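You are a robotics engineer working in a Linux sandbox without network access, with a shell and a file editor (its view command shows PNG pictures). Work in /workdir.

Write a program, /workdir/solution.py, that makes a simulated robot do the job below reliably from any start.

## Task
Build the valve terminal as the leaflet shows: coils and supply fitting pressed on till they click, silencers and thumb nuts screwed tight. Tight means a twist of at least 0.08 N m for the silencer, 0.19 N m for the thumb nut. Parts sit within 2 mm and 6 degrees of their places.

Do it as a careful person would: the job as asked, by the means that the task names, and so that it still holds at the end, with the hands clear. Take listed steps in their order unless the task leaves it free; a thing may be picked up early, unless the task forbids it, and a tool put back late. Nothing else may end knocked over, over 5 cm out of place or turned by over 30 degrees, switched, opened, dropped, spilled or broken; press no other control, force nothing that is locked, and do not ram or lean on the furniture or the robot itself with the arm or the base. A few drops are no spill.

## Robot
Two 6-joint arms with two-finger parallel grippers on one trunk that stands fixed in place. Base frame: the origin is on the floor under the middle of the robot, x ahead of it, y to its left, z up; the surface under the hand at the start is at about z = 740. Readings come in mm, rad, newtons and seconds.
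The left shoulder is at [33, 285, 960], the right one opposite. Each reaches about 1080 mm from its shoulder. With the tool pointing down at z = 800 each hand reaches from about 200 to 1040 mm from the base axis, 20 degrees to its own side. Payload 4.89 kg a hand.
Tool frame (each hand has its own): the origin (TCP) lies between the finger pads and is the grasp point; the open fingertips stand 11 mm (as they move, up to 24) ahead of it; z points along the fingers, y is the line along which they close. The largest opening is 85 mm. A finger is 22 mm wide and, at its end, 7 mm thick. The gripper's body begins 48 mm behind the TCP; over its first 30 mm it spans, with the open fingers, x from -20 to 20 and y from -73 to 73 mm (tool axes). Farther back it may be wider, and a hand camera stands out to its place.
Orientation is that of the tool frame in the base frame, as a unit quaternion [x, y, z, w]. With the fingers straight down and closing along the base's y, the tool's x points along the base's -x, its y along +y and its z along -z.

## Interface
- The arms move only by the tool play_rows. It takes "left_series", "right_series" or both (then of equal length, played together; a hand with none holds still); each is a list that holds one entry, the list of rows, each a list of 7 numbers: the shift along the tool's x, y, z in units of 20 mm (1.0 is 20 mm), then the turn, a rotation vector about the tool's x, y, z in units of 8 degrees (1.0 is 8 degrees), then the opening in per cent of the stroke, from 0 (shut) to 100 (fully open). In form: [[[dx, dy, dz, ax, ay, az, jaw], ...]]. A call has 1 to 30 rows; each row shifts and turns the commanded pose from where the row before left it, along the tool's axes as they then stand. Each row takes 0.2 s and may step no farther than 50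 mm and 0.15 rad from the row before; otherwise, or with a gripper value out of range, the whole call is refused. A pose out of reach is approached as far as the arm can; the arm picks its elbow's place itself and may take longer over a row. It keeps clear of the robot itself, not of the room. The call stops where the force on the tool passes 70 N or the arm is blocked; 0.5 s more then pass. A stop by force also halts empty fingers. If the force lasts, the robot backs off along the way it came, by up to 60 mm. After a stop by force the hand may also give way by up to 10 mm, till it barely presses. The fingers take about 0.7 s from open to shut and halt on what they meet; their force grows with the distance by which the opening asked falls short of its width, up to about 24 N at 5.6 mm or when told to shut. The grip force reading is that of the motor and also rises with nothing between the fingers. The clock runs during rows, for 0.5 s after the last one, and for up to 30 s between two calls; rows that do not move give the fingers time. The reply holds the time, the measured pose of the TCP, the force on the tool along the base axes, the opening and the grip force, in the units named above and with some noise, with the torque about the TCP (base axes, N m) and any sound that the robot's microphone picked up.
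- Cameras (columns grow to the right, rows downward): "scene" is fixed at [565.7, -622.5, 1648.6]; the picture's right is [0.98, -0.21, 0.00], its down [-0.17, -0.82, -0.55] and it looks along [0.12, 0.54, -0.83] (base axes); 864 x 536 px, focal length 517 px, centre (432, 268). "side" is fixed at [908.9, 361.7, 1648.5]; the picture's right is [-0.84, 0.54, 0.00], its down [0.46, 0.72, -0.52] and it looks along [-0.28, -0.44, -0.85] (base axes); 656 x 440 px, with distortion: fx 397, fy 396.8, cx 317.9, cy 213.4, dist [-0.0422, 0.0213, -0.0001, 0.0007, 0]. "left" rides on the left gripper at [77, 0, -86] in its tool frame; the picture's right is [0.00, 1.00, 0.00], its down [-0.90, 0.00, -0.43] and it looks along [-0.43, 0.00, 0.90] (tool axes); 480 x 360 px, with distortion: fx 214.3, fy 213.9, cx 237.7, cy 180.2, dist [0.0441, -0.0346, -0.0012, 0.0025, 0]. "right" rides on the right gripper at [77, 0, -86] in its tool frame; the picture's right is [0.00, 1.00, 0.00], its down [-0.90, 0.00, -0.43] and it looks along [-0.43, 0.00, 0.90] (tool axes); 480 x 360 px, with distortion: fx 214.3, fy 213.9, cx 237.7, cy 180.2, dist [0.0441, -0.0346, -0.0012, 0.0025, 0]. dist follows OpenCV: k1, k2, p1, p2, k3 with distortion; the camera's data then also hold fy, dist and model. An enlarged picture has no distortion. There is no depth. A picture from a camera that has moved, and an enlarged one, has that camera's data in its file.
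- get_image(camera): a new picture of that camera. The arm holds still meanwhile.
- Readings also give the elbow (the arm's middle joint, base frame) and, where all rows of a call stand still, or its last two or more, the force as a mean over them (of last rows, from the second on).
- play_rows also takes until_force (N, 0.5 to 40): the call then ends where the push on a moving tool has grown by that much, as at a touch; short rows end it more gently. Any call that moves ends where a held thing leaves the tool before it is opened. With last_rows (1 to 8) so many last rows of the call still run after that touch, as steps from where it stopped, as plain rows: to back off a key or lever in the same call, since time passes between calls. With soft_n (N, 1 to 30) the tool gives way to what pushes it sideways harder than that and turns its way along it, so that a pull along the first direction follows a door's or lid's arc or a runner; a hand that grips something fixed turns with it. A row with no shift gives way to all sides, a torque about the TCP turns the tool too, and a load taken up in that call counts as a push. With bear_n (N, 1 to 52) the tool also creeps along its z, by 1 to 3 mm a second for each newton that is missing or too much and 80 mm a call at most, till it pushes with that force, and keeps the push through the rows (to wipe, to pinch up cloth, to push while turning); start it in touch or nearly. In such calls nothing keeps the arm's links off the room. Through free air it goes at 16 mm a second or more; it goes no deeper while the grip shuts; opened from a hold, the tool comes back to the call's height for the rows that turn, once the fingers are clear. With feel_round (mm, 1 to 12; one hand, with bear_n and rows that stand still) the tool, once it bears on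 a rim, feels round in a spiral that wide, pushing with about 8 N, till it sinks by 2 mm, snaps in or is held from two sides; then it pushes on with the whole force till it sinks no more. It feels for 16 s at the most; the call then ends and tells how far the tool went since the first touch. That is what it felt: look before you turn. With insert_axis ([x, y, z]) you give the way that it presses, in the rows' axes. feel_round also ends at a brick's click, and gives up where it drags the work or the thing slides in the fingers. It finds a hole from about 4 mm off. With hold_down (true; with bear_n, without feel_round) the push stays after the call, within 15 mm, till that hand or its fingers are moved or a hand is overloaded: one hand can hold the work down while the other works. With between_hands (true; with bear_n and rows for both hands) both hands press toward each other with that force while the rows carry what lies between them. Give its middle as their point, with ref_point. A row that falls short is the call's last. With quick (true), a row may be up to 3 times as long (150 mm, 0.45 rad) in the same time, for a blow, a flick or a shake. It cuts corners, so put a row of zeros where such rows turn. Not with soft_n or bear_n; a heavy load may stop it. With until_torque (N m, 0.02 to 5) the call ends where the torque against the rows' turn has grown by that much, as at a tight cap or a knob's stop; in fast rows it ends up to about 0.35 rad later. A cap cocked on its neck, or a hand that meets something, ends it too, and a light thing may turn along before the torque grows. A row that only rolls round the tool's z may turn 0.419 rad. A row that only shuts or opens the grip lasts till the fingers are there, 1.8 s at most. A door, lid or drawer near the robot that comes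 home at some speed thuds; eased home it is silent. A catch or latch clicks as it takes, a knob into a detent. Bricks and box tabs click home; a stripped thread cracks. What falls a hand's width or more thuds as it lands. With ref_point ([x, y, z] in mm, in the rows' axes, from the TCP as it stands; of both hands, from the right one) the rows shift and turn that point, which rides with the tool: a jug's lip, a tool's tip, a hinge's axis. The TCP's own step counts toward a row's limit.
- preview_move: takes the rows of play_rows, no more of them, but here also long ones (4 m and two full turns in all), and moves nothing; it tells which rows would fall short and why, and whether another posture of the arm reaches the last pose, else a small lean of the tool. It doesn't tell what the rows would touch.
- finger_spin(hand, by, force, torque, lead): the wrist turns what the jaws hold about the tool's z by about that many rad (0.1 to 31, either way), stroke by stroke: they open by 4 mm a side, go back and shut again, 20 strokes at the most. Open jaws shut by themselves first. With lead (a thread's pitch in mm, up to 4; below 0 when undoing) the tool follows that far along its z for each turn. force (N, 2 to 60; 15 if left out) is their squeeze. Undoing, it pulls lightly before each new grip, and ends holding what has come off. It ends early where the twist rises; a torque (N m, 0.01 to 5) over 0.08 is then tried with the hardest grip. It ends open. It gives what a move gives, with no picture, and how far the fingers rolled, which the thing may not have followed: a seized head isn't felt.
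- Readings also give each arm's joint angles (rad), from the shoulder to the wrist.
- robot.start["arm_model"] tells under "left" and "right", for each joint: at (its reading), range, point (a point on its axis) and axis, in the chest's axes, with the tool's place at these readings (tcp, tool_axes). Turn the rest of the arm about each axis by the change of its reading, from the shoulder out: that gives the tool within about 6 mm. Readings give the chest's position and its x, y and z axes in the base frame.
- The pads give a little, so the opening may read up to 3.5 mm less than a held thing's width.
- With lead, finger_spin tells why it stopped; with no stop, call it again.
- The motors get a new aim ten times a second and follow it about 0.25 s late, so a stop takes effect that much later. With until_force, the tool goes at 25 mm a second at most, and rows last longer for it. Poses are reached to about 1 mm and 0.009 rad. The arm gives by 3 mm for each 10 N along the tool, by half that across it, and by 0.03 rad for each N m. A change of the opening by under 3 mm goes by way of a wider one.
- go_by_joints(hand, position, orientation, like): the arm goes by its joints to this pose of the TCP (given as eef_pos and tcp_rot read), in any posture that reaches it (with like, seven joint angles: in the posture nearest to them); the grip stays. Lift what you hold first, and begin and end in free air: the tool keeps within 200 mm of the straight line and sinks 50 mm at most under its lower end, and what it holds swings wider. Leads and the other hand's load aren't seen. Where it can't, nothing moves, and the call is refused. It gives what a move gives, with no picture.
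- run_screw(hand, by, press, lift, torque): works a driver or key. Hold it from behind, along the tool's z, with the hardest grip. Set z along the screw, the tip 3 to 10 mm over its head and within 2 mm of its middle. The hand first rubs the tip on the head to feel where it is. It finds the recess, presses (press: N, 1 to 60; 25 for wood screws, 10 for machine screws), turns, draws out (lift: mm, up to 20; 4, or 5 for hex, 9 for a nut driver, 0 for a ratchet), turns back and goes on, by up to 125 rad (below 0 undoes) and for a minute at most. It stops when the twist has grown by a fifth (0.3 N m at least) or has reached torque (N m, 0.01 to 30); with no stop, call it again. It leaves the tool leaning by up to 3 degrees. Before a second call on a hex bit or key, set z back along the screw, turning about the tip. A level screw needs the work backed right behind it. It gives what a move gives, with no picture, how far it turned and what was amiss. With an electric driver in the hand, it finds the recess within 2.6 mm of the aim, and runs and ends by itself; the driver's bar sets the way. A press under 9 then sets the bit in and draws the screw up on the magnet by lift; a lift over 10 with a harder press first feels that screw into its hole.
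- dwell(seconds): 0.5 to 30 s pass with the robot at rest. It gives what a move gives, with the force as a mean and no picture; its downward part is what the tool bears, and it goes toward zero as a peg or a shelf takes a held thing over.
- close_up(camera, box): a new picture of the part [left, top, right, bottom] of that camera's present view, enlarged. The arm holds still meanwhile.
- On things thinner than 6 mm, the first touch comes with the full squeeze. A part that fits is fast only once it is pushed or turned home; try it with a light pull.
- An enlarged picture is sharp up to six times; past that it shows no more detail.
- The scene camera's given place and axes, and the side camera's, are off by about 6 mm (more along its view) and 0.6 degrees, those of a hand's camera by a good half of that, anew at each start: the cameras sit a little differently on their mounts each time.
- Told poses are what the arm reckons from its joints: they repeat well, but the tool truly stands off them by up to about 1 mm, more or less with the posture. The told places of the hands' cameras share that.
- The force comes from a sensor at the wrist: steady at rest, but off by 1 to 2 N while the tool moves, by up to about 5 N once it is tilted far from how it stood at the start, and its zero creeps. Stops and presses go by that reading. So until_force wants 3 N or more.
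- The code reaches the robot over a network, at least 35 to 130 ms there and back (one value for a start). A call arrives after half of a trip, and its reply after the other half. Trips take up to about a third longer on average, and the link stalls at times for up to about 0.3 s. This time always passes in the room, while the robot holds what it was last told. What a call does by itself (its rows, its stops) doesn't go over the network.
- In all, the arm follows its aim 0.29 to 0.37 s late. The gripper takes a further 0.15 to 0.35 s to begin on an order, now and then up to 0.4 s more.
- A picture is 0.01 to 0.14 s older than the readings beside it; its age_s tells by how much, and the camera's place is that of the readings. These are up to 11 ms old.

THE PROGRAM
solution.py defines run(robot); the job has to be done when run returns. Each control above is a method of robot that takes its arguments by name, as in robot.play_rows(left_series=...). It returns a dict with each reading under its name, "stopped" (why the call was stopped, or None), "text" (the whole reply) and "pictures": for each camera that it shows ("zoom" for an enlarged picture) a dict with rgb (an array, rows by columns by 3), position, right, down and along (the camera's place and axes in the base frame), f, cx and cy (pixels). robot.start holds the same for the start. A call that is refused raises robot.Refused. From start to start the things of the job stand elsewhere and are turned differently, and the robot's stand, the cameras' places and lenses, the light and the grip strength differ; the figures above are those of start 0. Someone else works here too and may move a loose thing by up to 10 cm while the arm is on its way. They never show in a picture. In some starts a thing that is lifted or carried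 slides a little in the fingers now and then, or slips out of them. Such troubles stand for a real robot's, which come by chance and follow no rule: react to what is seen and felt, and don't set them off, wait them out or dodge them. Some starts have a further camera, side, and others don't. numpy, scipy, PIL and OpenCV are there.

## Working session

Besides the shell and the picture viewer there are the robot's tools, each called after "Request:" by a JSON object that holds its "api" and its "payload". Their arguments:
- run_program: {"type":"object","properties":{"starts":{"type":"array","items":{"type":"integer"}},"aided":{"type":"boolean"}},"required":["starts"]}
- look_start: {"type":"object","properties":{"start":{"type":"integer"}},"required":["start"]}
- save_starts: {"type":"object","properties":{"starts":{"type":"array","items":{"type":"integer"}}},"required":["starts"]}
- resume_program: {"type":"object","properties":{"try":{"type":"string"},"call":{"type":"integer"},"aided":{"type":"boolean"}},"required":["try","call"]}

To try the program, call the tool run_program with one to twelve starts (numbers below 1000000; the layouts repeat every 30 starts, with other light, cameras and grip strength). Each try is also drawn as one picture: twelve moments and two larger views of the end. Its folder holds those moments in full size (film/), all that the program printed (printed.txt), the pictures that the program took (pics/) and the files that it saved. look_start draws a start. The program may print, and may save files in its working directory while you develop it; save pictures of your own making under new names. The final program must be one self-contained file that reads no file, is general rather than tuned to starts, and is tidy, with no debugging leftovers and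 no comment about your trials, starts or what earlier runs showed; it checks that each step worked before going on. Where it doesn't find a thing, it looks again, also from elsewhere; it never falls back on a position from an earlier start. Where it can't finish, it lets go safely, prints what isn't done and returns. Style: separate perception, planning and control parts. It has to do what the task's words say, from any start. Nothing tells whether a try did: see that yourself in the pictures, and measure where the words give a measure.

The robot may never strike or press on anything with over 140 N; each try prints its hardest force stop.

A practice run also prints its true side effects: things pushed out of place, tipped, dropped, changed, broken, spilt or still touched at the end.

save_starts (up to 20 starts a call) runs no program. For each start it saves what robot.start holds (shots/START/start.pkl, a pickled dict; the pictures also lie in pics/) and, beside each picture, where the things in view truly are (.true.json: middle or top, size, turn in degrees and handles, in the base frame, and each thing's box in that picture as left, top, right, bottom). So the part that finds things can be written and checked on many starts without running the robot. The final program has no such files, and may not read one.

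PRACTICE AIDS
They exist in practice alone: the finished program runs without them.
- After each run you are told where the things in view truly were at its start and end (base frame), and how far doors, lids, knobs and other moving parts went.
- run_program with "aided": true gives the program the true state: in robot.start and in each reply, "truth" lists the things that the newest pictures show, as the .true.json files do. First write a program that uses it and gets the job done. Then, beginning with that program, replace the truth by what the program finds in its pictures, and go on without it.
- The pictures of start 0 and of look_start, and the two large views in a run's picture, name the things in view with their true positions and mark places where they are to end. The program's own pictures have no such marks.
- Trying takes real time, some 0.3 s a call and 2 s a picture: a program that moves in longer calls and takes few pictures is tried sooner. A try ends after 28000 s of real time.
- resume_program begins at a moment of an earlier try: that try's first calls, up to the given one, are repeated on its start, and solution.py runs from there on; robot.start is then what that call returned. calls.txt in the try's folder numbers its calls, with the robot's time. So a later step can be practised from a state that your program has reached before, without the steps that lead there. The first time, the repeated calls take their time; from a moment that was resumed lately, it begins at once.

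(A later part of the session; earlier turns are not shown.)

```bash
cd /workdir; cat dev/src/6_job.py
```

```text
# ======================================================================
# JOB
# ======================================================================

@dataclass(eq=False)
class Seat:
    """place: the part's pose in the manifold's frame. entry: how far above that it meets its pins, stem or port.
    play: how far above it the part may stop when it has gone on. lean: how far the tool may lean, in degrees.
    torque: the twist that counts as tight."""
    kind: Kind
    place: np.ndarray
    entry: float
    play: float
    lean: float
    snaps: bool = False
    torque: float = 0.0


ATTEMPTS = 16
THREAD_PITCH = 1.0

# Degrees by which a thread is started before the fingers first open.
FIRST_TURN = 140

# How much more twist than needed is asked for, call by call, to run a thread down and then to tighten it.
# It gets less and less, as the pads may slip before it is reached.
RUN_DOWN_MARGINS = (0.01,) * 7 + (0.005, 0.002)
TIGHTENING_MARGINS = (0.055, 0.03, 0.03, 0.015, 0.01, 0.005, 0.002)

# Where to try, along and across the pads, when a part stands on the rim of its seat.
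HOPS = sorted(grid(np.arange(-3, 4) * 1.2, np.arange(-2, 3) * 1.2), key=lambda hop: np.hypot(hop[0], 1.3 * hop[1]))


def leaflet_steps(valve_order):
    """The seats of each step."""
    return [[Seat(SUPPLY_FITTING, shift(*SUPPLY_PORT, -0.5), 7, 3.5, 21, snaps=True),
             *(Seat(SILENCERS, shift(*port, -0.5), 7, 4.8, 2, torque=0.08) for port in EXHAUST_PORTS)],
            [Seat(SEAL_PLATES, shift(0, y, 0), PIN_TOP, 2.5, 31) for y in STATIONS],
            [Seat(VALVES[paint], shift(VALVE_X, y, 5), PIN_TOP - 5, 2.2, 31)
             for paint, y in zip(valve_order, STATIONS)],
            [Seat(COILS, shift(VALVE_X + STEM_X, y, 5 + STEM_FOOT), STEM_TOP - STEM_FOOT, 6, 21, snaps=True)
             for y in STATIONS],
            [Seat(CLAMP_BAR, shift(STUDS[0][0], 0, 35), STUD_TOP - 35, 4.5, 11)],
            [Seat(THUMB_NUTS, shift(*stud, 41), STUD_TOP - 41, 10, 2, torque=0.19) for stud in STUDS]]


class Cell:
    """Both arms at the bench: moves one at a time and keeps the world up to date by looking."""

    def __init__(self, robot):
        self.arms = [Arm(robot, "right"), Arm(robot, "left")]
        self.world = None
        self.leads = []     # what earlier searches came up with

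    def travel(self, arm, pose, opening=None, held=None):
        """Takes the arm to the pose, with the part that it holds, once the other arm is out of the way."""
        for other in self.arms:
            if other is not arm and pose is not arm.home:
                self.park(other)
        load = apply(inverse(arm.tool) @ held.pose, held.kind.body.skin) if held else np.empty((0, 3))
        arm.jaw = arm.jaw if opening is None else opening
        poses = route(arm.kinematics, self.world.relief(held), arm.aim, pose, max(arm.jaw, arm.opening), load)
        if poses is None:
            raise Trouble(f"there is no free way for the {arm.hand} hand")
        arm.follow(poses)
        if poses[-1][2, 3] > pose[2, 3] + 0.5:
            arm.go(pose, 4, until_force=8)

    def park(self, arm):
        if norm(arm.aim[:3, 3] - arm.home[:3, 3]) > 20:
            if self.world:
                self.travel(arm, arm.home)
            else:
                arm.go(arm.home)

    def visit(self, arm, target, distance, yaw=0, slant=14, aside=14):
        """Brings the arm's camera to where it sees the target. Tells whether there is such a place."""
        pose = viewpoint(arm.kinematics, self.world.relief(), target, distance, yaw, slant, aside)
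        if pose is not None:
            self.travel(arm, pose, FULL_OPENING)
        return pose is not None

    def find_workplace(self):
        """Finds the manifold and the leaflet from high above."""
        arm = self.arms[0]
        self.park(self.arms[1])
        for x, y in ((720, 0), (820, -100), (620, -100), (720, 100), (720, -250), (520, 0)):
            arm.go(shift(x, y, 1060) @ pointing_down(0, 4))
            bench = grid(np.arange(x - 140, x + 200, 10), np.arange(y - 280, y + 281, 10), [BENCH_Z])
            view = arm.photograph(bench)
            arm.camera.balance(view, bench)
            manifold = find_manifold(view)
            for aside in (0, -80, 80) if manifold is not None else ():
                arm.go(arm.kinematics.pulled_in(bench_under(manifold) @ shift(20, aside, 320) @ pointing_down(0, 28)))
                view = arm.photograph(apply(manifold, grid((120, 380), (-400, 400), (-24, 100))))
                leaflet = find_leaflet(view, bench_under(manifold))
                if leaflet is not None:
                    self.world = World(manifold, leaflet)
                    manifold = self.calibrate(arm)
                    self.world = World(manifold, fit_leaflet(view, [leaflet])[0])
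                    return
        raise Trouble("the manifold and its leaflet weren't found")

    def calibrate(self, arm):
        """Learns how the arm's camera sits and sees. Returns the manifold's pose."""
        manifold, views = self.world.manifold, []
        for more_yaw in (0, 35, 18):
            for yaw, slant, aside, y in ((0, 30, 5, 0), (-75, 20, 10, 60), (75, 20, 10, -60), (-150, 10, 15, 0)):
                y, yaw = y * arm.side, (yaw + more_yaw) * arm.side
                if self.visit(arm, apply(manifold, (0, y, 0)), 250, yaw, slant, aside):
                    span = (y - 100, y + 100) if y else (-157, 157)
                    if not views:
                        bench = apply(self.world.bench, grid(range(-200, 140, 10), range(-280, 281, 10), [0]))
                        arm.camera.balance(arm.photograph(bench), bench)
                    views.append(arm.photograph(apply(manifold, grid((-35, 45), span, [0])), 8))
            self.visit(arm, apply(self.world.bench, (125 - 2 * more_yaw, 330 * arm.side, 0)), 340)
            pad_view = arm.photograph(apply(arm.tool, grid((-11, 11), (-50, 50), (0, 12))), 10)
            pose = calibrate(arm.camera, views, manifold, pad_view)
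            if pose is not None:
                return pose
            arm.camera.mount = CAMERA_MOUNT
        raise Trouble(f"the {arm.hand} camera's pictures don't match the manifold")

    def read_leaflet(self):
        arm, leaflet = self.arms[0], self.world.leaflet
        for distance, yaw in ((380, 0), (300, 20), (300, -20)):
            if self.visit(arm, apply(leaflet, (90, 0, 0)), distance, yaw, 45, 10):
                order = read_valve_order([arm.photograph(apply(leaflet, np.c_[places, np.zeros(4)]), 30)
                                          for places in LEAFLET_VALVES], leaflet)
                if order:
                    return order
        raise Trouble("the leaflet couldn't be read")

    def sweep(self, arm, offset=0):
        """Views of the arm's half of the workstation."""
        bench, views = self.world.bench, []
        for x, y in ((125, 330), (125, 110), (-115, 110), (-115, 330)):
            x, y = x + offset, (y + offset) * arm.side
            if self.visit(arm, apply(bench, (x, y, 0)), 340):
                views += [arm.photograph(apply(bench, grid((x - 130, x + 130), (at - 165, at + 165), [0])))
                          for at in (y - 125, y + 125)]
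        return views

    def survey(self):
        """Finds everything, with a second look at what is in doubt. Returns the steps that the leaflet shows."""
        self.find_workplace()
        views = self.sweep(self.arms[0])
        steps = leaflet_steps(self.read_leaflet())
        self.calibrate(self.arms[1])
        views += self.sweep(self.arms[1])
        kinds, world = [seat.kind for step in steps for seat in step], self.world
        world.parts = [Part(kind, world.bench, known=False) for kind in kinds]
        for seen in find_parts(views, kinds, world.fixed, world.bench):
            world.take_in(seen)
        for doubtful in [part for part in world.parts if part.known and not part.sure]:
            doubtful.known = False
            self.review(doubtful.middle)
            doubtful.known = True
        return steps

    def review(self, point, yaws=(-50, 50), distance=270):
        """Looks round the point from two sides and brings the parts there up to date. Returns the views."""
        world, point = self.world, np.array([*point[:2], BENCH_Z + 10])
        arm = min(self.arms, key=lambda a: norm(a.kinematics.base - point) + 0.3 * norm(a.aim[:3, 3] - point))
        views = [arm.photograph(point[None], distance - 140) for yaw in yaws if self.visit(arm, point, distance, yaw)]
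        for part in world.parts:
            others = world.things(part)
            if part.known and not part.fast and in_sight(part, views, others) > 1:
                seen = (verify if part.seated else refine)(part.kind, part.pose, views, others)
                part.known = seen.score > POSSIBLE
                if seen.sure and not (part.seated and norm(seen.middle - part.middle) < 5):
                    part.update(seen)
        missing = [part.kind for part in world.parts if not part.known]
        for seen in find_parts(views, missing, world.things(), world.bench):
            if seen.score > seen.kind.sure + 0.05:
                world.take_in(seen)
        return views

    def scour(self, part):
        """Yields views round where the part last was; then, unless it plainly shows there, of the whole bench."""
        places = sorted(apply(self.world.bench, grid((-130, 20, 170), range(-360, 361, 180), [0])),
                        key=lambda place: norm(place - part.middle))
        yield self.review(part.middle)
        yield from [self.review(place) for place in places if not part.known]

    def false_leads(self, kind):
        """What has been taken for a part of that kind again and again, to no avail."""
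        leads = [lead for lead in self.leads if lead.kind is kind][-6:]
        return [lead.placed for lead in leads if sum(norm(other.middle - lead.middle) < 12 for other in leads) > 2]

    def search(self, part, goal):
        """Looks for a part that isn't known, however it may lie, and looks closer at what may be it."""
        guesses, sightings = [part.pose, goal], [Part(part.kind, part.pose)]

        def sighted(views):
            if not part.known:
                known = self.world.things() + self.false_leads(part.kind)
                sightings.append(find_stray(views, part.kind, guesses, known, self.world.bench))
            return part.known or sightings[-1].sure

        for views in self.scour(part):
            if sighted(views):
                break
            first = sightings[-1]
            if first.score > LIKELY or len(sightings) == 2:
                guesses.append(first.pose)
                if sighted(self.review((first if first.score > LIKELY else part).middle, (-100, 0, 100), 240)):
                    break
                second = sightings[-1]
                if norm(first.middle - second.middle) < 5 and min(first.score, second.score) > part.kind.sure - 0.1:
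                    break
        best = max(sightings, key=lambda seen: seen.score)
        if not part.known and best.score > LIKELY:
            part.update(best)
            self.leads.append(best)

    def portray(self, arm, body, pose):
        """Views of a part that lies under the hand. One view doesn't tell how high the bar's ends are,
        so it is seen from either side, and from far enough for both ends to show."""
        corners = apply(pose, body.corners)
        if body is not BAR:
            return [arm.photograph(corners, 12)]
        over, across, views = raised(arm.aim, 50) @ shift(25), unit(np.cross(pose[:3, 1], UP)), []
        for offset in (-55, 55):
            self.travel(arm, arm.kinematics.pulled_in(shift(*offset * across) @ over), FULL_OPENING)
            views.append(arm.photograph(corners, 25))
        return views

    def look_at(self, arm, part):
        """Measures the part under the hand anew. Tells whether it is still there."""
        views, others = self.portray(arm, *part.placed), self.world.things(part)
        seen = refine(part.kind, part.pose, views, others, (6, 4, 2, 1, 0.6))
        if seen.score < part.kind.sure + 0.1:
            again = recognise(Spot(0, views[0], views[0].project(part.middle), part.middle), views, [part.kind], others)
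            if again and again.score > seen.score + 0.05 and not clashes(again, others, views[0].eye):
                seen = again
        if part.kind is CLAMP_BAR:
            seen = refine_bar(seen, views, others)
        if seen.score > LIKELY:
            part.update(seen)
        part.known = seen.score > LIKELY or (seen.score > POSSIBLE and part.sure)
        return part.known

    def locate(self, arm, things, point):
        """How these things lie off their known poses for this arm, as it stands, near that point."""
        view, whole = arm.photograph(point[None], 75), joined(things)
        others = [other for other in self.world.things() if not any(other.pose is thing.pose for thing in things)]
        pose, score = fit(*whole, [view], (3, 3, 0.3, 0.002, 0.002, 0.01), (3, 1.5, 0.8, 0.5), others)
        return pose @ inverse(whole.pose) if score > LIKELY else np.eye(4)


class Planner:
    """Decides which part is moved next, and how."""

    def __init__(self, world, arms, steps):
        self.world, self.arms, self.seats, self.built = world, arms, list(itertools.chain(*steps)), {}
        self.stops = []     # (part, point) for each time that a part was put down on the bench

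    def open_seats(self):
        return [seat for seat in self.seats if seat not in self.built]

    def loose(self):
        return [part for part in self.world.parts if part.known and part not in self.built.values()]

    def goal(self, seat):
        return self.world.manifold @ seat.place

    def last_seat(self, kind):
        return [seat for seat in self.seats if seat.kind is kind][-1]

    def is_in(self, part, seat):
        """Whether the part sits on the seat, fastened or not."""
        error = min((step_between(self.goal(seat), pose) for pose in variants(part.kind, part.pose)),
                    key=lambda step: norm(step[3:]))
        return (part.known and norm(error[:2]) < 3 and abs(error[2]) < seat.play + 0.7 and
                norm(error[3:]) < np.radians(12 if seat.snaps or seat.torque else 4))

    def base(self, seat):
        """What shows where the seat is: a coil's own valve, or else the manifold with the parts nearby."""
        point = self.goal(seat)[:3, 3]
        near = sorted(self.built.values(), key=lambda part: norm(part.middle - point))
        if seat.kind is COILS:
            return [part.placed for part in near if part.kind.body not in (COIL, PLATE)][:1]
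        return [self.world.fixed[0], *(part.placed for part in near if norm(part.middle - point) < 90)]

    def finished(self, relief, before=None):
        """The relief with the terminal built up to that seat."""
        seats = itertools.takewhile(lambda seat: seat is not before, self.seats)
< truncated lines 289-359 >
...finished(ground, before=self.last_seat(CLAMP_BAR))))
        return bool(part.known and now and (not later or later[0][0] > now[0][0] + 15) and self.aside(part))


class Job:
    """Builds the terminal seat by seat."""

    def __init__(self, robot):
        self.robot, self.cell, self.planner = robot, Cell(robot), None
        self.part = None    # the part that is being handled
        self.hold = None    # its pose in the tool's frame while it is held

    @property
    def world(self):
        return self.cell.world

    def approach(self, plan):
        """Brings a hand over the part and plans its transfer from what the hand sees there."""
        transfer = plan()
        for _ in range(4):
            if not transfer:
                break
            arm, expected = transfer.arm, self.part.middle
            over = arm.kinematics.pulled_in(raised(transfer.grasp.tool, 55))
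            self.cell.travel(arm, over, max(transfer.grasp.opening, 45))
            if not self.cell.look_at(arm, self.part):
                raise Trouble(f"the {self.part.kind.name} isn't where it was")
            earlier, transfer = transfer, plan()
            if not (transfer or earlier.final) and norm(self.part.middle - expected) < 3:
                return earlier
            if transfer and transfer.arm is arm and is_near(earlier.grasp.tool, transfer.grasp.tool, 15, 0.3):
                return transfer
        if not transfer:
            raise Trouble(f"there is no way to grasp the {self.part.kind.name}")
        return transfer

    def grasp(self, arm, grasp):
        name = self.part.kind.name
        self.part.tried += (grasp.tool,)
        self.cell.travel(arm, raised(grasp.tool, 25), grasp.opening)
        arm.trim(raised(grasp.tool, 25))
        if arm.lower(arm.aim[2, 3] - grasp.tool[2, 3], 5, 2.5):
            if arm.tool[2, 3] - grasp.tool[2, 3] > 2.5:
                raise Trouble(f"the fingers met something beside the {name}")
            arm.lift(1)
        hold = shift(0, -apply(inverse(arm.tool), grasp.tool[:3, 3])[1], 0) @ inverse(arm.tool) @ grasp.pose
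        arm.set_jaw(0)
        if not -4 < arm.opening - grasp.width < 3 and (grasp.exact or not arm.holding):
            arm.set_jaw(grasp.opening)
            raise Trouble(f"the fingers missed the {name}")
        self.hold = hold

    def drag(self, arm, start, end):
        """Presses the shut fingertips on the part and draws it along."""
        self.cell.travel(arm, raised(start, 25), 0)
        arm.trim(raised(start, 25))
        if not arm.lower(30, 4) or arm.tool[2, 3] - start[2, 3] > 8:
            raise Trouble(f"the fingertips didn't come down on the {self.part.kind.name}")
        way = shift(*(end - start)[:2, 3])
        arm.play([arm.aim] * 5 + arm.kinematics.line(arm.aim, way @ arm.aim, 3.2), bear_n=10, until_force=25)
        self.part.pose, arm.aim = way @ self.part.pose, arm.tool
        arm.lift(50)
        self.cell.review(self.part.middle)

    def take_up(self, arm, height):
        """Lifts the hand, and lets go of what it holds if that doesn't come."""
        try:
            arm.lift(height, until_force=25)
        except Trouble:
            if arm.held_back and self.hold is not None:
                self.let_go(arm, 4)
            raise

    def check_hold(self, arm):
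        self.part.pose = arm.tool @ self.hold
        if not arm.holding:
            raise Trouble(f"the {self.part.kind.name} slipped out")

    def carry(self, arm, pose):
        """Takes the held part to that pose and sees how it then sits in the fingers. Tells whether that is clear."""
        body = self.part.kind.body
        self.check_hold(arm)
        self.cell.travel(arm, pose @ inverse(self.hold), held=self.part)
        self.check_hold(arm)
        self.hold, clear = measure_hold(body, self.hold, arm.photograph(apply(self.part.pose, body.corners), 6))
        self.check_hold(arm)
        return clear

    def let_go(self, arm, wider):
        self.part.pose, self.hold = arm.tool @ self.hold, None
        arm.set_jaw(arm.opening + wider)
        arm.lift(50)

    def set_down(self, arm, target):
        """Puts the held part on the bench."""
        self.carry(arm, raised(target, 15))
        tool = raised(target, 15) @ inverse(self.hold)
        if tilt(tool) > 115 and reaches(arm.kinematics, self.world.relief(self.part), raised(tool, -10)):
            arm.go(tool)
        arm.lower(25, 4)
        self.let_go(arm, 8)

    def aim(self, arm, seat, target):
        """The pose of the tool that puts the held part in its seat, from what the hand sees just above it."""
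        clear = self.carry(arm, raised(target, seat.entry + 10))
        tool = self.cell.locate(arm, self.planner.base(seat), target[:3, 3]) @ target @ inverse(self.hold)
        if not (clear and self.world.relief(self.part).clears(raised(tool, 1.5), arm.opening, 1) and
                arm.kinematics.spare(raised(tool, seat.entry)) > 0):
            raise Trouble(f"the {seat.kind.name} has slid too far in the fingers")
        return tool

    def feel_in(self, arm, seat, tool, hops):
        """Lowers the part onto its seat; where it stands on the rim, lifts it and tries close by.
        A rim that is met too high shows that the part has slid down in the fingers. Tells whether it has gone on."""
        across, rims = unit(tool[:3, 1] * (1, 1, 0)), []
        for x, y in hops:
            slid_down = np.clip(min(sorted(rims)[-2:], default=0) - seat.entry - 0.7, 0, 1.5)
            start = shift(*(x * np.cross(across, UP) + y * across)) @ raised(tool, seat.entry + 3)
            arm.follow([raised(arm.aim, max(0, start[2, 3] - arm.aim[2, 3])), *arm.kinematics.line(arm.aim, start, 40)])
            arm.trim(start)
            for force in (4, 5, 7, 9):
                before = arm.tool[2, 3] - tool[2, 3]
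                arm.lower(before + 5, force)
                self.check_hold(arm)
                height = arm.tool[2, 3] - tool[2, 3]
                if height < seat.play + slid_down or arm.clicked:
                    return True
                if before - height < 0.5 and height > seat.entry - 2.5:
                    rims.append(height)
                    break
        return False

    def put_on(self, arm, seat, target):
        """Puts the held part on its seat. Returns its pose when it is all the way home."""
        self.take_up(arm, 30)
        for count in (5, 15):
            tool = self.aim(arm, seat, target)
            if self.feel_in(arm, seat, tool, HOPS[:count]):
                return tool @ self.hold
        raise Trouble(f"the {seat.kind.name} didn't go onto its seat")

    def press_home(self, arm, home):
        """Presses the part on till it clicks: in the grip, and if need be with the fingertips from above."""
        for force in (8, 14):
            if not arm.clicked:
                arm.lower(10, force, 1.0)
        self.let_go(arm, 4)
        if not arm.clicked:
            top = apply(home, (0, 0, self.part.kind.body.high[:, 2].max()))
            touching = make_pose(top, arm.aim[:3, :3]) @ shift(0, 0, -tip_reach(0))
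            arm.set_jaw(0)
            arm.go(raised(touching, 12))
            arm.lower(35, 35, 1.0)
            gap = arm.tool[2, 3] - touching[2, 3]
            arm.lift(45)
            arm.set_jaw(45)
            if not arm.clicked and not -3.5 < gap < 1.2:
                raise Trouble(f"the {self.part.kind.name} didn't click")

    def screw_tight(self, arm, seat, home, grip_height):
        """Turns the part till it is tight, and then a little harder from a fresh grip to be sure of it.
        A part that only spins is left in the grip, to be taken off again."""
        def gets_tight(margin):
            height = np.clip(arm.tool[2, 3], grip_height + 1, grip_height + 3)
            upright = shift(*home[:2, 3], height) @ pointing_down(heading(-arm.tool[:3, 0]))
            if arm.jaw > 0 or not is_near(arm.tool, upright, 1.5, 0.04):
                arm.set_jaw(width + 8)
                arm.go(upright)
                arm.trim(upright)
            return arm.spin(31, seat.torque + margin, THREAD_PITCH) > seat.torque

        def any_gets_tight(margins):
            return any(gets_tight(margin) for margin in margins if arm.opening > width - 4)

        width = arm.opening
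        tight = any_gets_tight(RUN_DOWN_MARGINS) and any_gets_tight(TIGHTENING_MARGINS)
        self.hold = inverse(arm.tool) @ home
        if not tight:
            arm.set_jaw(0)
            raise Trouble(f"the {seat.kind.name} didn't get tight")
        self.let_go(arm, 3)

    def build_in(self, arm, grasp, seat, target):
        """Grasps the part, puts it on its seat unless it stands there already, and fastens it."""
        home = shift(*self.part.pose[:2, 3], target[2, 3])
        self.grasp(arm, grasp)
        arm.sounds = ""
        if not self.planner.is_in(self.part, seat):
            home = self.put_on(arm, seat, target)
            if seat.torque:
                arm.twist(home[:3, 3], FIRST_TURN, 6)
        for part in self.planner.built.values():
            part.fast = part.fast or bool(gap_between(Placed(seat.kind.body, target), part.placed) < 2)
        if seat.snaps:
            self.press_home(arm, home)
        elif seat.torque:
            self.screw_tight(arm, seat, home, carried(grasp, target)[2, 3])
        else:
            self.let_go(arm, 4)

    def shows_in(self, arm, seat):
        """Whether the hand, from where it is, sees the part on the seat."""
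        part, goal = self.part, self.planner.goal(seat)
        offset = self.cell.locate(arm, self.planner.base(seat), goal[:3, 3])
        seen = verify(part.kind, offset @ goal, self.cell.portray(arm, part.kind.body, goal), self.world.things(part))
        part.pose, part.known = inverse(offset) @ seen.pose, seen.score > part.kind.sure - 0.12
        return self.planner.is_in(part, seat)

    def confirm(self, arm, seat):
        """Checks by sight that the part sits in its place; one that has been fastened, from other sides too."""
        part, goal, fastened = self.part, self.planner.goal(seat), bool(seat.snaps or seat.torque)
        from_aside = (self.cell.visit(arm, goal[:3, 3], 210, yaw) and self.shows_in(arm, seat) for yaw in (-50, 50, 0))
        if not (self.shows_in(arm, seat) or fastened and any(from_aside)):
            raise Trouble(f"the {part.kind.name} isn't in its place")
        part.pose, part.seated, part.fast = goal, True, fastened
        self.planner.built[seat] = part

    def move(self, part, plan, seat=None):
        """Carries out one transfer: onto the seat, or to another place on the bench."""
        self.part = part
        arm, grasp, target, final, _ = self.approach(plan)
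        if not grasp.width:
            self.drag(arm, grasp.tool, carried(grasp, target))
        elif not final:
            self.grasp(arm, grasp)
            self.take_up(arm, 30)
            self.set_down(arm, target)
            self.planner.stops.append((part, part.middle))
        else:
            if seat.snaps or seat.torque or not self.planner.is_in(part, seat):
                self.build_in(arm, grasp, seat, target)
            self.confirm(arm, seat)

    def working_arm(self):
        return max(self.cell.arms, key=lambda arm: norm(arm.aim[:3, 3] - arm.home[:3, 3]))

    def empty_hand(self):
        """Gets the working hand clear, and puts down what it holds."""
        arm = self.working_arm()
        if arm.aim[2, 3] < BENCH_Z + 130:
            self.take_up(arm, 40)
        if self.hold is None:
            return
        self.part.pose = arm.tool @ self.hold
        if not arm.holding:
            self.part.known, self.hold = False, None
            return
        relief = self.world.relief(self.part)
        spots = relay_spots(self.part, arm.tool, self.planner.finished(relief), [arm], self.world.bench)
        spots = [(spot, cost) for spot, cost in spots if norm((spot - self.part.middle)[:2]) > 50]
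        target = plan_set_down(self.part, self.hold, arm, spots, relief)
        if target is None:
            arm.lower(arm.aim[2, 3] - BENCH_Z, 4, 2.5)
            self.let_go(arm, 4)
        else:
            self.set_down(arm, target)

    def recover(self):
        """Empties the hand and looks how things stand where the trouble was."""
        place, planner = self.working_arm().tool[:3, 3], self.planner
        self.empty_hand()
        if self.part and not self.part.known:
            self.cell.search(self.part, planner.goal(planner.open_seats()[0]))
        elif self.part:
            self.cell.review(place)
        planner.built = {seat: part for seat, part in planner.built.items() if part.known and part.seated}

    def attempt(self, action):
        """Tries the action once, and recovers from any trouble that it meets."""
        self.part = None
        for step in [action] + [self.recover] * 4:
            try:
                return step()
            except (Trouble, self.robot.Refused) as trouble:
                print(f"Trouble: {trouble}")
        raise Lost("the hand can't get clear")

    def advance(self, seat):
        for part in self.world.parts:
            if part.kind is seat.kind and not part.known:
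                self.cell.search(part, self.planner.goal(seat))
        self.move(*self.planner.choose(seat), seat)

    def make_room(self):
        for part in self.planner.loose():
            for _ in range(3):
                if self.planner.gets_hemmed_in(part):
                    self.attempt(partial(self.move, part, partial(self.planner.aside, part)))

    def build(self):
        steps = self.cell.survey()
        self.planner = Planner(self.world, self.cell.arms, steps)
        self.fill_seats(first_valve=steps[2][0])

    def fill_seats(self, first_valve):
        tries = Counter()
        while self.planner.open_seats():
            seat = self.planner.open_seats()[0]
            if seat is first_valve and not tries[seat]:
                self.make_room()
            tries[seat] += 1
            if tries[seat] > ATTEMPTS:
                raise Lost(f"too many tries with the {seat.kind.name} have failed")
            self.attempt(partial(self.advance, seat))

    def finish(self):
        """Leaves both hands empty and clear, and says what isn't done."""
        for action in (self.empty_hand, *(partial(self.cell.park, arm) for arm in self.cell.arms)):
            try:
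                action()
            except (Trouble, self.robot.Refused) as trouble:
                print(f"While clearing up: {trouble}")
        missing = [seat.kind.name for seat in self.planner.open_seats()] if self.planner else ["everything"]
        print(f"Not done: {', '.join(missing)}." if missing else "The valve terminal is built.")


def run(robot):
    job = Job(robot)
    try:
        job.build()
    except (Trouble, Lost, robot.Refused) as trouble:
        print(f"Giving up: {trouble}")
    finally:
        job.finish()
```

```bash
cd /workdir; grep -n "== call" runs/044_start241/log.txt | head -30; sed -n 287,362p dev/src/6_job.py
```

```text
34:== call 62 built 0 sim 142s real 281s cpu 45s
57:== call 82 built 1 sim 178s real 311s cpu 48s
88:== call 110 built 2 sim 324s real 446s cpu 54s
117:== call 136 built 3 sim 465s real 588s cpu 58s
139:== call 155 built 4 sim 504s real 627s cpu 61s
158:== call 171 built 4 sim 539s real 658s cpu 67s
175:== call 186 built 4 sim 578s real 691s cpu 70s
190:== call 198 built 4 sim 610s real 734s cpu 77s
209:== call 214 built 5 sim 641s real 769s cpu 79s
232:== call 234 built 6 sim 677s real 806s cpu 82s
235:== call 235 built 6 sim 687s real 821s cpu 89s
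241:== call 239 built 6 sim 695s real 843s cpu 96s
247:== call 243 built 6 sim 712s real 863s cpu 104s
319:== call 314 built 6 sim 901s real 1042s cpu 134s
        """The relief with the terminal built up to that seat."""
        seats = itertools.takewhile(lambda seat: seat is not before, self.seats)
        return Relief(self.world.bench, [Placed(seat.kind.body, self.goal(seat)) for seat in seats], relief)

    def direct(self, part, seat):
        return plan_direct(part, self.goal(seat), self.world.relief(part), self.arms, seat.lean)

    def is_dead_end(self, part, spot):
        return sum(other is part and norm(point - spot) < 50 for other, point in self.stops) > 2

    def relay(self, part, seat, least_way=0):
        """A transfer to a free spot that stays free and from which the part can be built in."""
        relief, goal = self.world.relief(part), self.goal(seat)
        spots = relay_spots(part, goal, self.finished(relief), self.arms, self.world.bench)
        spots = [(spot, cost) for spot, cost in spots
                 if norm(spot - part.middle) > least_way and not self.is_dead_end(part, spot)]
        later = self.finished(relief, before=seat)
        return plan_relay(part, spots, relief, self.arms,
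                          lambda there: plan_direct(there, goal, later, self.arms, seat.lean))

    def onward(self, part, seat):
        return self.direct(part, seat) or self.relay(part, seat)

    def drag(self, part, seat):
        return self.onward(part, seat) or plan_drag(part, self.world, self.arms)

    def aside(self, part):
        return self.relay(part, self.last_seat(part.kind), least_way=60)

    def neighbours(self, part):
        return sorted(self.loose(), key=lambda other: norm(other.middle - part.middle))[1:5]

    def obstacles(self, part):
        """The loose parts that keep the fingers from this one."""
        def free(without):
            return reachable_grasps(part, self.world.relief(part, *without), self.arms, rough=True)

        for count in range(4):
            groups = list(filter(free, itertools.combinations(self.neighbours(part), count)))
            if groups:
                return itertools.chain(*groups)
        return []

    def choose(self, seat):
        """The part to move next for this seat, and a function that plans its transfer."""
        def urgency(part):
            x, y, _ = apply(inverse(self.world.manifold), part.middle)
            transfer = self.direct(part, seat)
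            return not (-45 < x < 70 and abs(y) < 165), transfer.cost if transfer else np.inf

        parts = sorted((part for part in self.loose() if part.kind is seat.kind), key=urgency)
        if not parts:
            raise Lost(f"a {seat.kind.name} is nowhere to be seen")
        for part in parts:
            if self.onward(part, seat):
                return part, partial(self.onward, part, seat)
        for other in filter(self.aside, itertools.chain.from_iterable(map(self.obstacles, parts))):
            return other, partial(self.aside, other)
        for part in parts:
            if plan_drag(part, self.world, self.arms):
                return part, partial(self.drag, part, seat)
        for part in parts:
            for other in self.neighbours(part):
                if gap_between(part.placed, other.placed) < 20 and self.aside(other):
                    return other, partial(self.aside, other)
        parts[0].known = False
        raise Trouble(f"no hand can get at the {seat.kind.name}")

    def gets_hemmed_in(self, part):
        """Whether the valves and coils, once built in, would stand in the way of grasping this part."""
        ground = self.world.ground
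        now, later = (reachable_grasps(part, relief, self.arms)
                      for relief in (ground, self.finished(ground, before=self.last_seat(CLAMP_BAR))))
        return bool(part.known and now and (not later or later[0][0] > now[0][0] + 15) and self.aside(part))
```

```bash
cd /workdir; cat dev/src/4b_plan.py
```

```text
class Relief:
    """How high things stand over each square mm round the manifold."""

    SIZE = np.array([850, 1400])

    def __init__(self, bench, things, ground=None):
        self.corner = bench[:2, 3] - (350, 700)
        self.maps = {0: np.full(self.SIZE, BENCH_Z, np.float32) if ground is None else ground.maps[0].copy()}
        for body, pose in things:
            for solid in body.solids:
                self.add(Body([solid]), pose)

    def add(self, body, pose):
        corners = apply(pose, body.corners)[:, :2] - self.corner
        low, high = (np.int32(np.clip(bound, 0, self.SIZE)) for bound in (corners.min(0), corners.max(0) + 1))
        points = grid(*(np.arange(a, b) + 0.5 + c for a, b, c in zip(low, high, self.corner)), [BENCH_Z])
        eye = apply(pose, body.middle) + 1e5 * UP
        rays = unit(points - eye)
        tops = eye[2] + rays[:, 2] * body.cast(apply(inverse(pose), eye), rays @ pose[:3, :3])[0]
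        window = self.maps[0][low[0]:high[0], low[1]:high[1]]
        window[:] = np.maximum(window, tops.reshape(window.shape))

    def headroom(self, points, margin):
        """How far the points stay above everything within margin mm of them."""
        if margin not in self.maps:
            kernel = disc(margin) if margin < 10 else np.ones((2 * margin + 1,) * 2)
            self.maps[margin] = cv2.dilate(self.maps[0], kernel)
        i, j = np.clip(points[:, :2] - self.corner, 0, self.SIZE - 1).astype(int).T
        return np.min(points[:, 2] - self.maps[margin][i, j])

    def clears(self, tool, opening, margin, above=-1.5):
        """Whether the fingers and the hand keep off everything."""
        return (self.headroom(apply(tool, finger_points(round(opening))), margin) > above and
                self.headroom(apply(tool, HAND.skin), max(margin, 10)) > max(above, 4))

    def free_spots(self, bench):
        """Places on this workstation's bare bench, each with how far it is to the next thing."""
        room = cv2.distanceTransform(np.uint8(self.maps[0] < BENCH_Z + 1), cv2.DIST_L2, 3)
        points = apply(bench, grid(np.arange(-185, 150, 12), np.arange(-330, 380, 12), [0]))
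        return points, room[tuple(np.int32(points[:, :2] - self.corner).T)]


class World:
    """What is known to be on the bench."""

    def __init__(self, manifold, leaflet):
        self.manifold, self.leaflet, self.bench, self.parts = manifold, leaflet, bench_under(manifold), []
        self.fixed = [Placed(MANIFOLD, manifold)]
        self.fixed += [Placed(body, self.bench) for body in (RACKS, MARKINGS, NEXT_STATION)]
        for pose in (leaflet, self.bench @ NEXT_LEAFLET):
            self.fixed += [Placed(LEAFLET, pose), Placed(LEAFLET_FOOT, pose @ inverse(LEAFLET_LEAN))]
        self.ground = Relief(self.bench, self.fixed)

    def take_in(self, seen):
        """Takes a sighting for the nearest part of its kind that isn't known."""
        missing = [part for part in self.parts if part.kind is seen.kind and not part.known]
        min(missing, key=lambda part: norm(part.middle - seen.middle)).update(seen)

    def placed_parts(self, *but):
        return [part.placed for part in self.parts if part.known and part not in but]

    def things(self, *but):
        return self.fixed + self.placed_parts(*but)

    def relief(self, *but):
        return Relief(self.bench, self.placed_parts(*but), self.ground)


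@lru_cache(maxsize=None)
def finger_points(opening):
    points = fingers(opening).skin
    return points[points[:, 2] > -47]


def reaches(kinematics, relief, tool, spare=0.0):
    """Whether the arm gets there with its wrist joints well clear of everything."""
    posture = kinematics.posture(tool)
    joints = np.array([posture.wrist, posture.wrist - kinematics.wrist_length * posture.forward, posture.forearm_end])
    own_side = tool[1, 3] * np.sign(kinematics.base[1]) > -250
    return own_side and kinematics.spare(tool) > spare and relief.headroom(joints, 50) > 65


def route(kinematics, relief, start, end, opening, load):
    """Poses that lead up from start and across, with room to spare, to over end. load: points that ride along."""
    points = np.concatenate([finger_points(round(opening))[::3], load])

    def roomy(tool):
        return (apply(tool, points)[:, 2].min() > BENCH_Z + 46 and relief.headroom(apply(tool, points), 16) > 10 and
                relief.headroom(apply(tool, HAND.skin), 16) > 10 and reaches(kinematics, relief, tool, -2))

    for height in min(start[2, 3], end[2, 3]) + np.arange(0, 400, 12):
        over_start, over_end = (raised(pose, max(0, height - pose[2, 3])) for pose in (start, end))
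        if all(roomy(kinematics.pulled_in(pose)) for pose in [over_start, *kinematics.line(over_start, over_end, 20)]):
            legs = [kinematics.line(start, over_start, 25), [over_start], kinematics.line(over_start, over_end, 40)]
            return [kinematics.pulled_in(pose) for leg in legs for pose in leg]
    return None


def viewpoint(kinematics, relief, target, distance, yaw, slant, aside=14):
    """A pose of the tool from which its camera sees the target past the fingers, as near as can be to that
    yaw and that slant from the vertical; aside is the angle between the tool and the line of sight."""
    choices = itertools.product(range(-120, 121, 15), range(0, 43, 6), (0, 8))
    for more_yaw, more_slant, less_aside in sorted(choices, key=lambda c: abs(c[0]) / 3 + c[1] + 0.7 * c[2]):
        tool = pointing_down(yaw + more_yaw, slant + more_slant - aside + less_aside)
        sight = (tool @ turn("y", less_aside - aside))[:3, 2]
        tool[:3, 3] = target - distance * sight - tool[:3, :3] @ CAMERA_MOUNT[:3, 3]
        if reaches(kinematics, relief, tool, 3) and relief.clears(tool, FULL_OPENING, 16, 30):
            return tool
    return None


# pose: the part's once the fingers are shut, with the turn about its axis that the grasp is for.
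# exact: the pads come down flat on the part; otherwise they turn it as they shut.
Grasp = namedtuple("Grasp", "pose tool width opening exact cost")
Transfer = namedtuple("Transfer", "arm grasp target final cost")


def tools_for(grip, pose, rough):
    """Poses of the tool for that grip, with their costs; rough ones are off its middle or shallow."""
    axis = pose[:3, :3] @ grip.axis
    along = unit(np.cross(axis, pose[:3, 2] if tilt(pose) < 30 else UP))
    frame = make_pose(apply(pose, grip.middle), np.c_[along, axis, np.cross(along, axis)])
    offsets, bites = ((0, -6, 6), {grip.bite, min(grip.bite, 2.2)}) if rough else ((0,), (grip.bite,))
    for side, pitch, offset, bite in itertools.product((0, 180), range(-60, 61, 10), offsets, bites):
        pad_depth = 5 + 6 * (abs(np.sin(np.radians(pitch))) + np.cos(np.radians(pitch)))
        tool = frame @ shift(offset, 0, pad_depth - bite) @ pointing_down(side, pitch)
        if tilt(tool) > 118:
            cost = 0.4 * (180 - tilt(tool)) + 3 * abs(offset) + 5 * (grip.bite - bite)
            yield tool @ shift(0, 0, 11 - tip_reach(grip.width)), cost


def ways_to_shut(grip, pose, rough):
    """The part's poses once the fingers are shut, each with the mm of extra opening that it takes:
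    for fingers that lean with the part, and for level ones."""
    axis = pose[:3, :3] @ grip.axis
    if abs(axis[2]) < 0.5 and (rough or grip.axis.max() == 1):
        yield pose, 0.0
    if rough and 0.15 < abs(axis[2]) < 0.72:
        yield swing(axis, axis * (1, 1, 0), apply(pose, grip.middle)) @ pose, 8 * abs(axis[2])


def grasps(kind, pose, relief, rough):
    """All grasps of a part at that pose for which the fingers have room."""
    for variant, (rank, grip) in itertools.product(variants(kind, pose), enumerate(kind.grips)):
        for held, extra in ways_to_shut(grip, variant, rough):
            exact = not extra and grip.axis.max() == 1
            for tool, cost in tools_for(grip, held, rough):
                for crowding, (gap, margin) in enumerate(((7, 5), (5, 3), (3.5, 2), (2.5, 1))):
                    opening = min(FULL_OPENING, grip.width + extra + 2 * gap)
                    if relief.clears(tool, opening, margin) and relief.clears(tool, grip.width, margin):
                        cost += 4 * rank + 3 * crowding ** 2 + 20 * (not exact)
                        yield Grasp(held, tool, grip.width, opening, exact, cost)
                        break


def carried(grasp, target):
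    """The pose of the tool when the grasped part is at the target."""
    return target @ inverse(grasp.pose) @ grasp.tool


def strain(kinematics, tool):
    """A cost for a stretched arm and a wrist that is rolled far."""
    return 6 * ramp(kinematics.spare(tool), 50, 0) + abs(kinematics.posture(tool).roll) / 60


def reachable_grasps(part, relief, arms, rough=False):
    """(cost, arm, grasp), best first. A grasp near to where the hand is now comes a little cheaper,
    and one that has been tried before comes much dearer."""
    options = []
    for grasp, arm in itertools.product(grasps(part.kind, part.pose, relief, rough), arms):
        if reaches(arm.kinematics, relief, grasp.tool) and arm.kinematics.spare(raised(grasp.tool, 25)) > 0:
            way = norm(grasp.tool[:2, 3] - arm.aim[:2, 3]) / 150 + norm(grasp.tool[:3, 0] - arm.aim[:3, 0]) * 2
            repeats = sum(is_near(tool, grasp.tool, 4, 0.12) for tool in part.tried)
            options.append((grasp.cost + strain(arm.kinematics, grasp.tool) + way + 12 * repeats, arm, grasp))
    return sorted(options, key=lambda option: option[0])


def plan_direct(part, goal, relief, arms, most_lean):
    """The best transfer that takes the part straight to its goal, or None."""
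    best = None
    for cost, arm, grasp in reachable_grasps(part, relief, arms):
        lean = angle_between(grasp.tool[:3, 2], -grasp.pose[:3, 2])
        if lean > most_lean or (best and cost > best.cost):
            continue
        for target in variants(part.kind, goal):
            tool = carried(grasp, target)
            turned_round = angle_between(grasp.pose[:3, 0], target[:3, 0]) > 120
            total = cost + strain(arm.kinematics, tool) + 0.3 * lean + 10 * turned_round
            if best and total > best.cost or not reaches(arm.kinematics, relief, raised(tool, 45)):
                continue
            for crowding, margin in enumerate((5, 3, 1)):
                if all(relief.clears(tool, grasp.width + gap, margin) for gap in (0, 3)):
                    if not best or total + 2 * crowding < best.cost:
                        best = Transfer(arm, grasp, target, True, total + 2 * crowding)
                    break
    return best


def relay_spots(part, goal, relief, arms, bench):
    """Free spots that the arm nearer to the goal reaches with ease, best first, each with a cost."""
    builder = min((arm.kinematics for arm in arms), key=lambda kinematics: norm(kinematics.base - goal[:3, 3]))
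    points, room = relief.free_spots(bench)
    spare = np.array([builder.spare(shift(*point) @ raised(pointing_down(), 80)) for point in points])
    usable = (room > 24) & (spare > 0) & (points[:, 1] * np.sign(builder.base[1]) > -220)
    points, room = points[usable], room[usable]
    costs = 40 * ramp(room, 55, 24) + (norm(points - part.middle) + norm(points - goal[:3, 3])) / 60
    spots = []
    for index in np.argsort(costs):
        if all(norm(points[index] - spot) > 35 for spot, _ in spots):
            spots.append((points[index], costs[index]))
    return spots


def leads_to(grasp, target):
    """Whether the hand stays above the bench when it puts the part down like that."""
    tool = carried(grasp, target)
    return (tilt(tool) > 118 and apply(tool, finger_points(round(grasp.width + 6)))[:, 2].min() > BENCH_Z - 1.5 and
            apply(tool, HAND.skin)[:, 2].min() > BENCH_Z + 4)


def can_be_raised(part, relief, arms):
    """Whether a hand can turn the part into a rest that is nearer to upright."""
    targets = [resting(part.kind.body, rest) for rest in part.kind.rests if tilt(rest.turn) < tilt(part.pose) - 30]
    return any(leads_to(grasp, target) and reaches(arm.kinematics, relief, raised(grasp.tool, 25), 30)
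               for _, arm, grasp in reachable_grasps(part, relief, arms, rough=True) for target in targets)


def plan_relay(part, spots, relief, arms, is_handy):
    """A transfer to one of the spots: upright and handy if that can be done, else in a rest from which the next
    transfer can raise the part, else just as it hangs. None if there is none."""
    kind, body = part.kind, part.kind.body
    options = reachable_grasps(part, relief, arms, rough=True)
    rests = sorted((rest for rest in kind.rests if not rest.height), key=lambda rest: tilt(rest.turn))
    as_it_hangs = [Rest(make_pose((0, 0, 0), grasp.pose[:3, :3])) for _, _, grasp in options[:1]]
    for number, rest in enumerate(rests + as_it_hangs):
        turns = [resting(body, rest, yaw) for yaw in range(0, 360, 30)]

        @lru_cache(maxsize=None)
        def suits(spot_number, turn_number):
            there = Part(kind, shift(*spots[spot_number][0][:2]) @ turns[turn_number])
            if relief.headroom(apply(there.pose, body.skin), 10) < -0.5:
                return False
            if number == 0:
                return bool(is_handy(there))
            return number == len(rests) or tilt(rest.turn) < 80 or can_be_raised(there, relief, arms)

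        fitting = itertools.islice((option for option in options if leads_to(option[2], turns[0])), 40)
        for (cost, arm, grasp), (spot_number, (spot, _)) in sorted(
                itertools.product(fitting, enumerate(spots)), key=lambda option: option[0][0] + option[1][1][1]):
            targets = [shift(*spot[:2]) @ pose for pose in turns]
            for turn_number in np.argsort([strain(arm.kinematics, carried(grasp, target)) for target in targets]):
                tool = carried(grasp, targets[turn_number])
                if (reaches(arm.kinematics, relief, tool, 20) and relief.clears(tool, grasp.width + 6, 5) and
                        suits(spot_number, turn_number)):
                    return Transfer(arm, grasp, targets[turn_number], False, cost)
    return None


def can_slide(part, way, things):
    """Whether the part can be shifted by the vector way without running into the things."""
    steps = [Placed(part.kind.body, shift(*share * way) @ part.pose) for share in np.linspace(0, 1, 8)]
    gaps = np.array([[gap_between(step, thing) for thing in things] for step in steps])
    return bool((gaps > np.minimum(gaps[0], 0) - 1.5).all())


def tools_on_top(part, bench):
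    """Poses, best first, in which the shut fingertips rest on the part."""
    skin = apply(part.pose, part.kind.body.skin)
    top = make_pose((*part.middle[:2], skin[norm((skin - part.middle)[:, :2]) < 10, 2].max()), bench[:3, :3])
    leans, offsets = (sorted(grid(values, values), key=norm) for values in (range(-24, 25, 12), (-5, 0, 5)))
    for (pitch, roll), offset, yaw in itertools.product(leans, offsets, (0, 90, -90)):
        pose = top @ shift(*offset) @ turn("y", pitch) @ turn("x", roll) @ pointing_down(yaw)
        yield pose @ shift(0, 0, -tip_reach(0))


def plan_drag(part, world, arms):
    """A transfer in which shut fingertips drag the part to where it can be grasped, or None."""
    relief = world.relief(part)
    for length, angle in itertools.product((30, 50, 75), (0, 90, 180, 270, 45, 135, 225, 315)):
        direction = (world.bench @ turn("z", angle))[:3, 0]
        target = shift(*length * direction) @ part.pose
        if not (can_slide(part, length * direction, world.things(part)) and
                reachable_grasps(Part(part.kind, shift(*-5 * direction) @ target), relief, arms)):
            continue
        for tool, arm in itertools.product(tools_on_top(part, world.bench), arms):
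            way = (shift(*step * direction) @ tool for step in range(0, length + 1, 5))
            if all(relief.clears(pose, 0, 2) and reaches(arm.kinematics, relief, pose) for pose in way):
                return Transfer(arm, Grasp(part.pose, tool, 0, 0, False, 0), target, False, 0)
    return None


def plan_set_down(part, hold, arm, spots, relief):
    """Where to put a part that is held but can't be built in: upright if that can be done, else as it hangs."""
    axes = make_pose((0, 0, 0), part.pose[:3, :3])
    for way_up, (spot, _), yaw in itertools.product((swing(axes[:3, 2], UP) @ axes, axes), spots,
                                                    (0, 30, -30, 60, -60, 90, -90)):
        target = resting(part.kind.body, Rest(way_up), yaw, spot)
        tool = target @ inverse(hold)
        if (reaches(arm.kinematics, relief, tool, 20) and relief.clears(raised(tool, 2), arm.opening + 8, 5) and
                relief.headroom(apply(target, part.kind.body.skin), 10) > -0.5):
            return target
    return None
```

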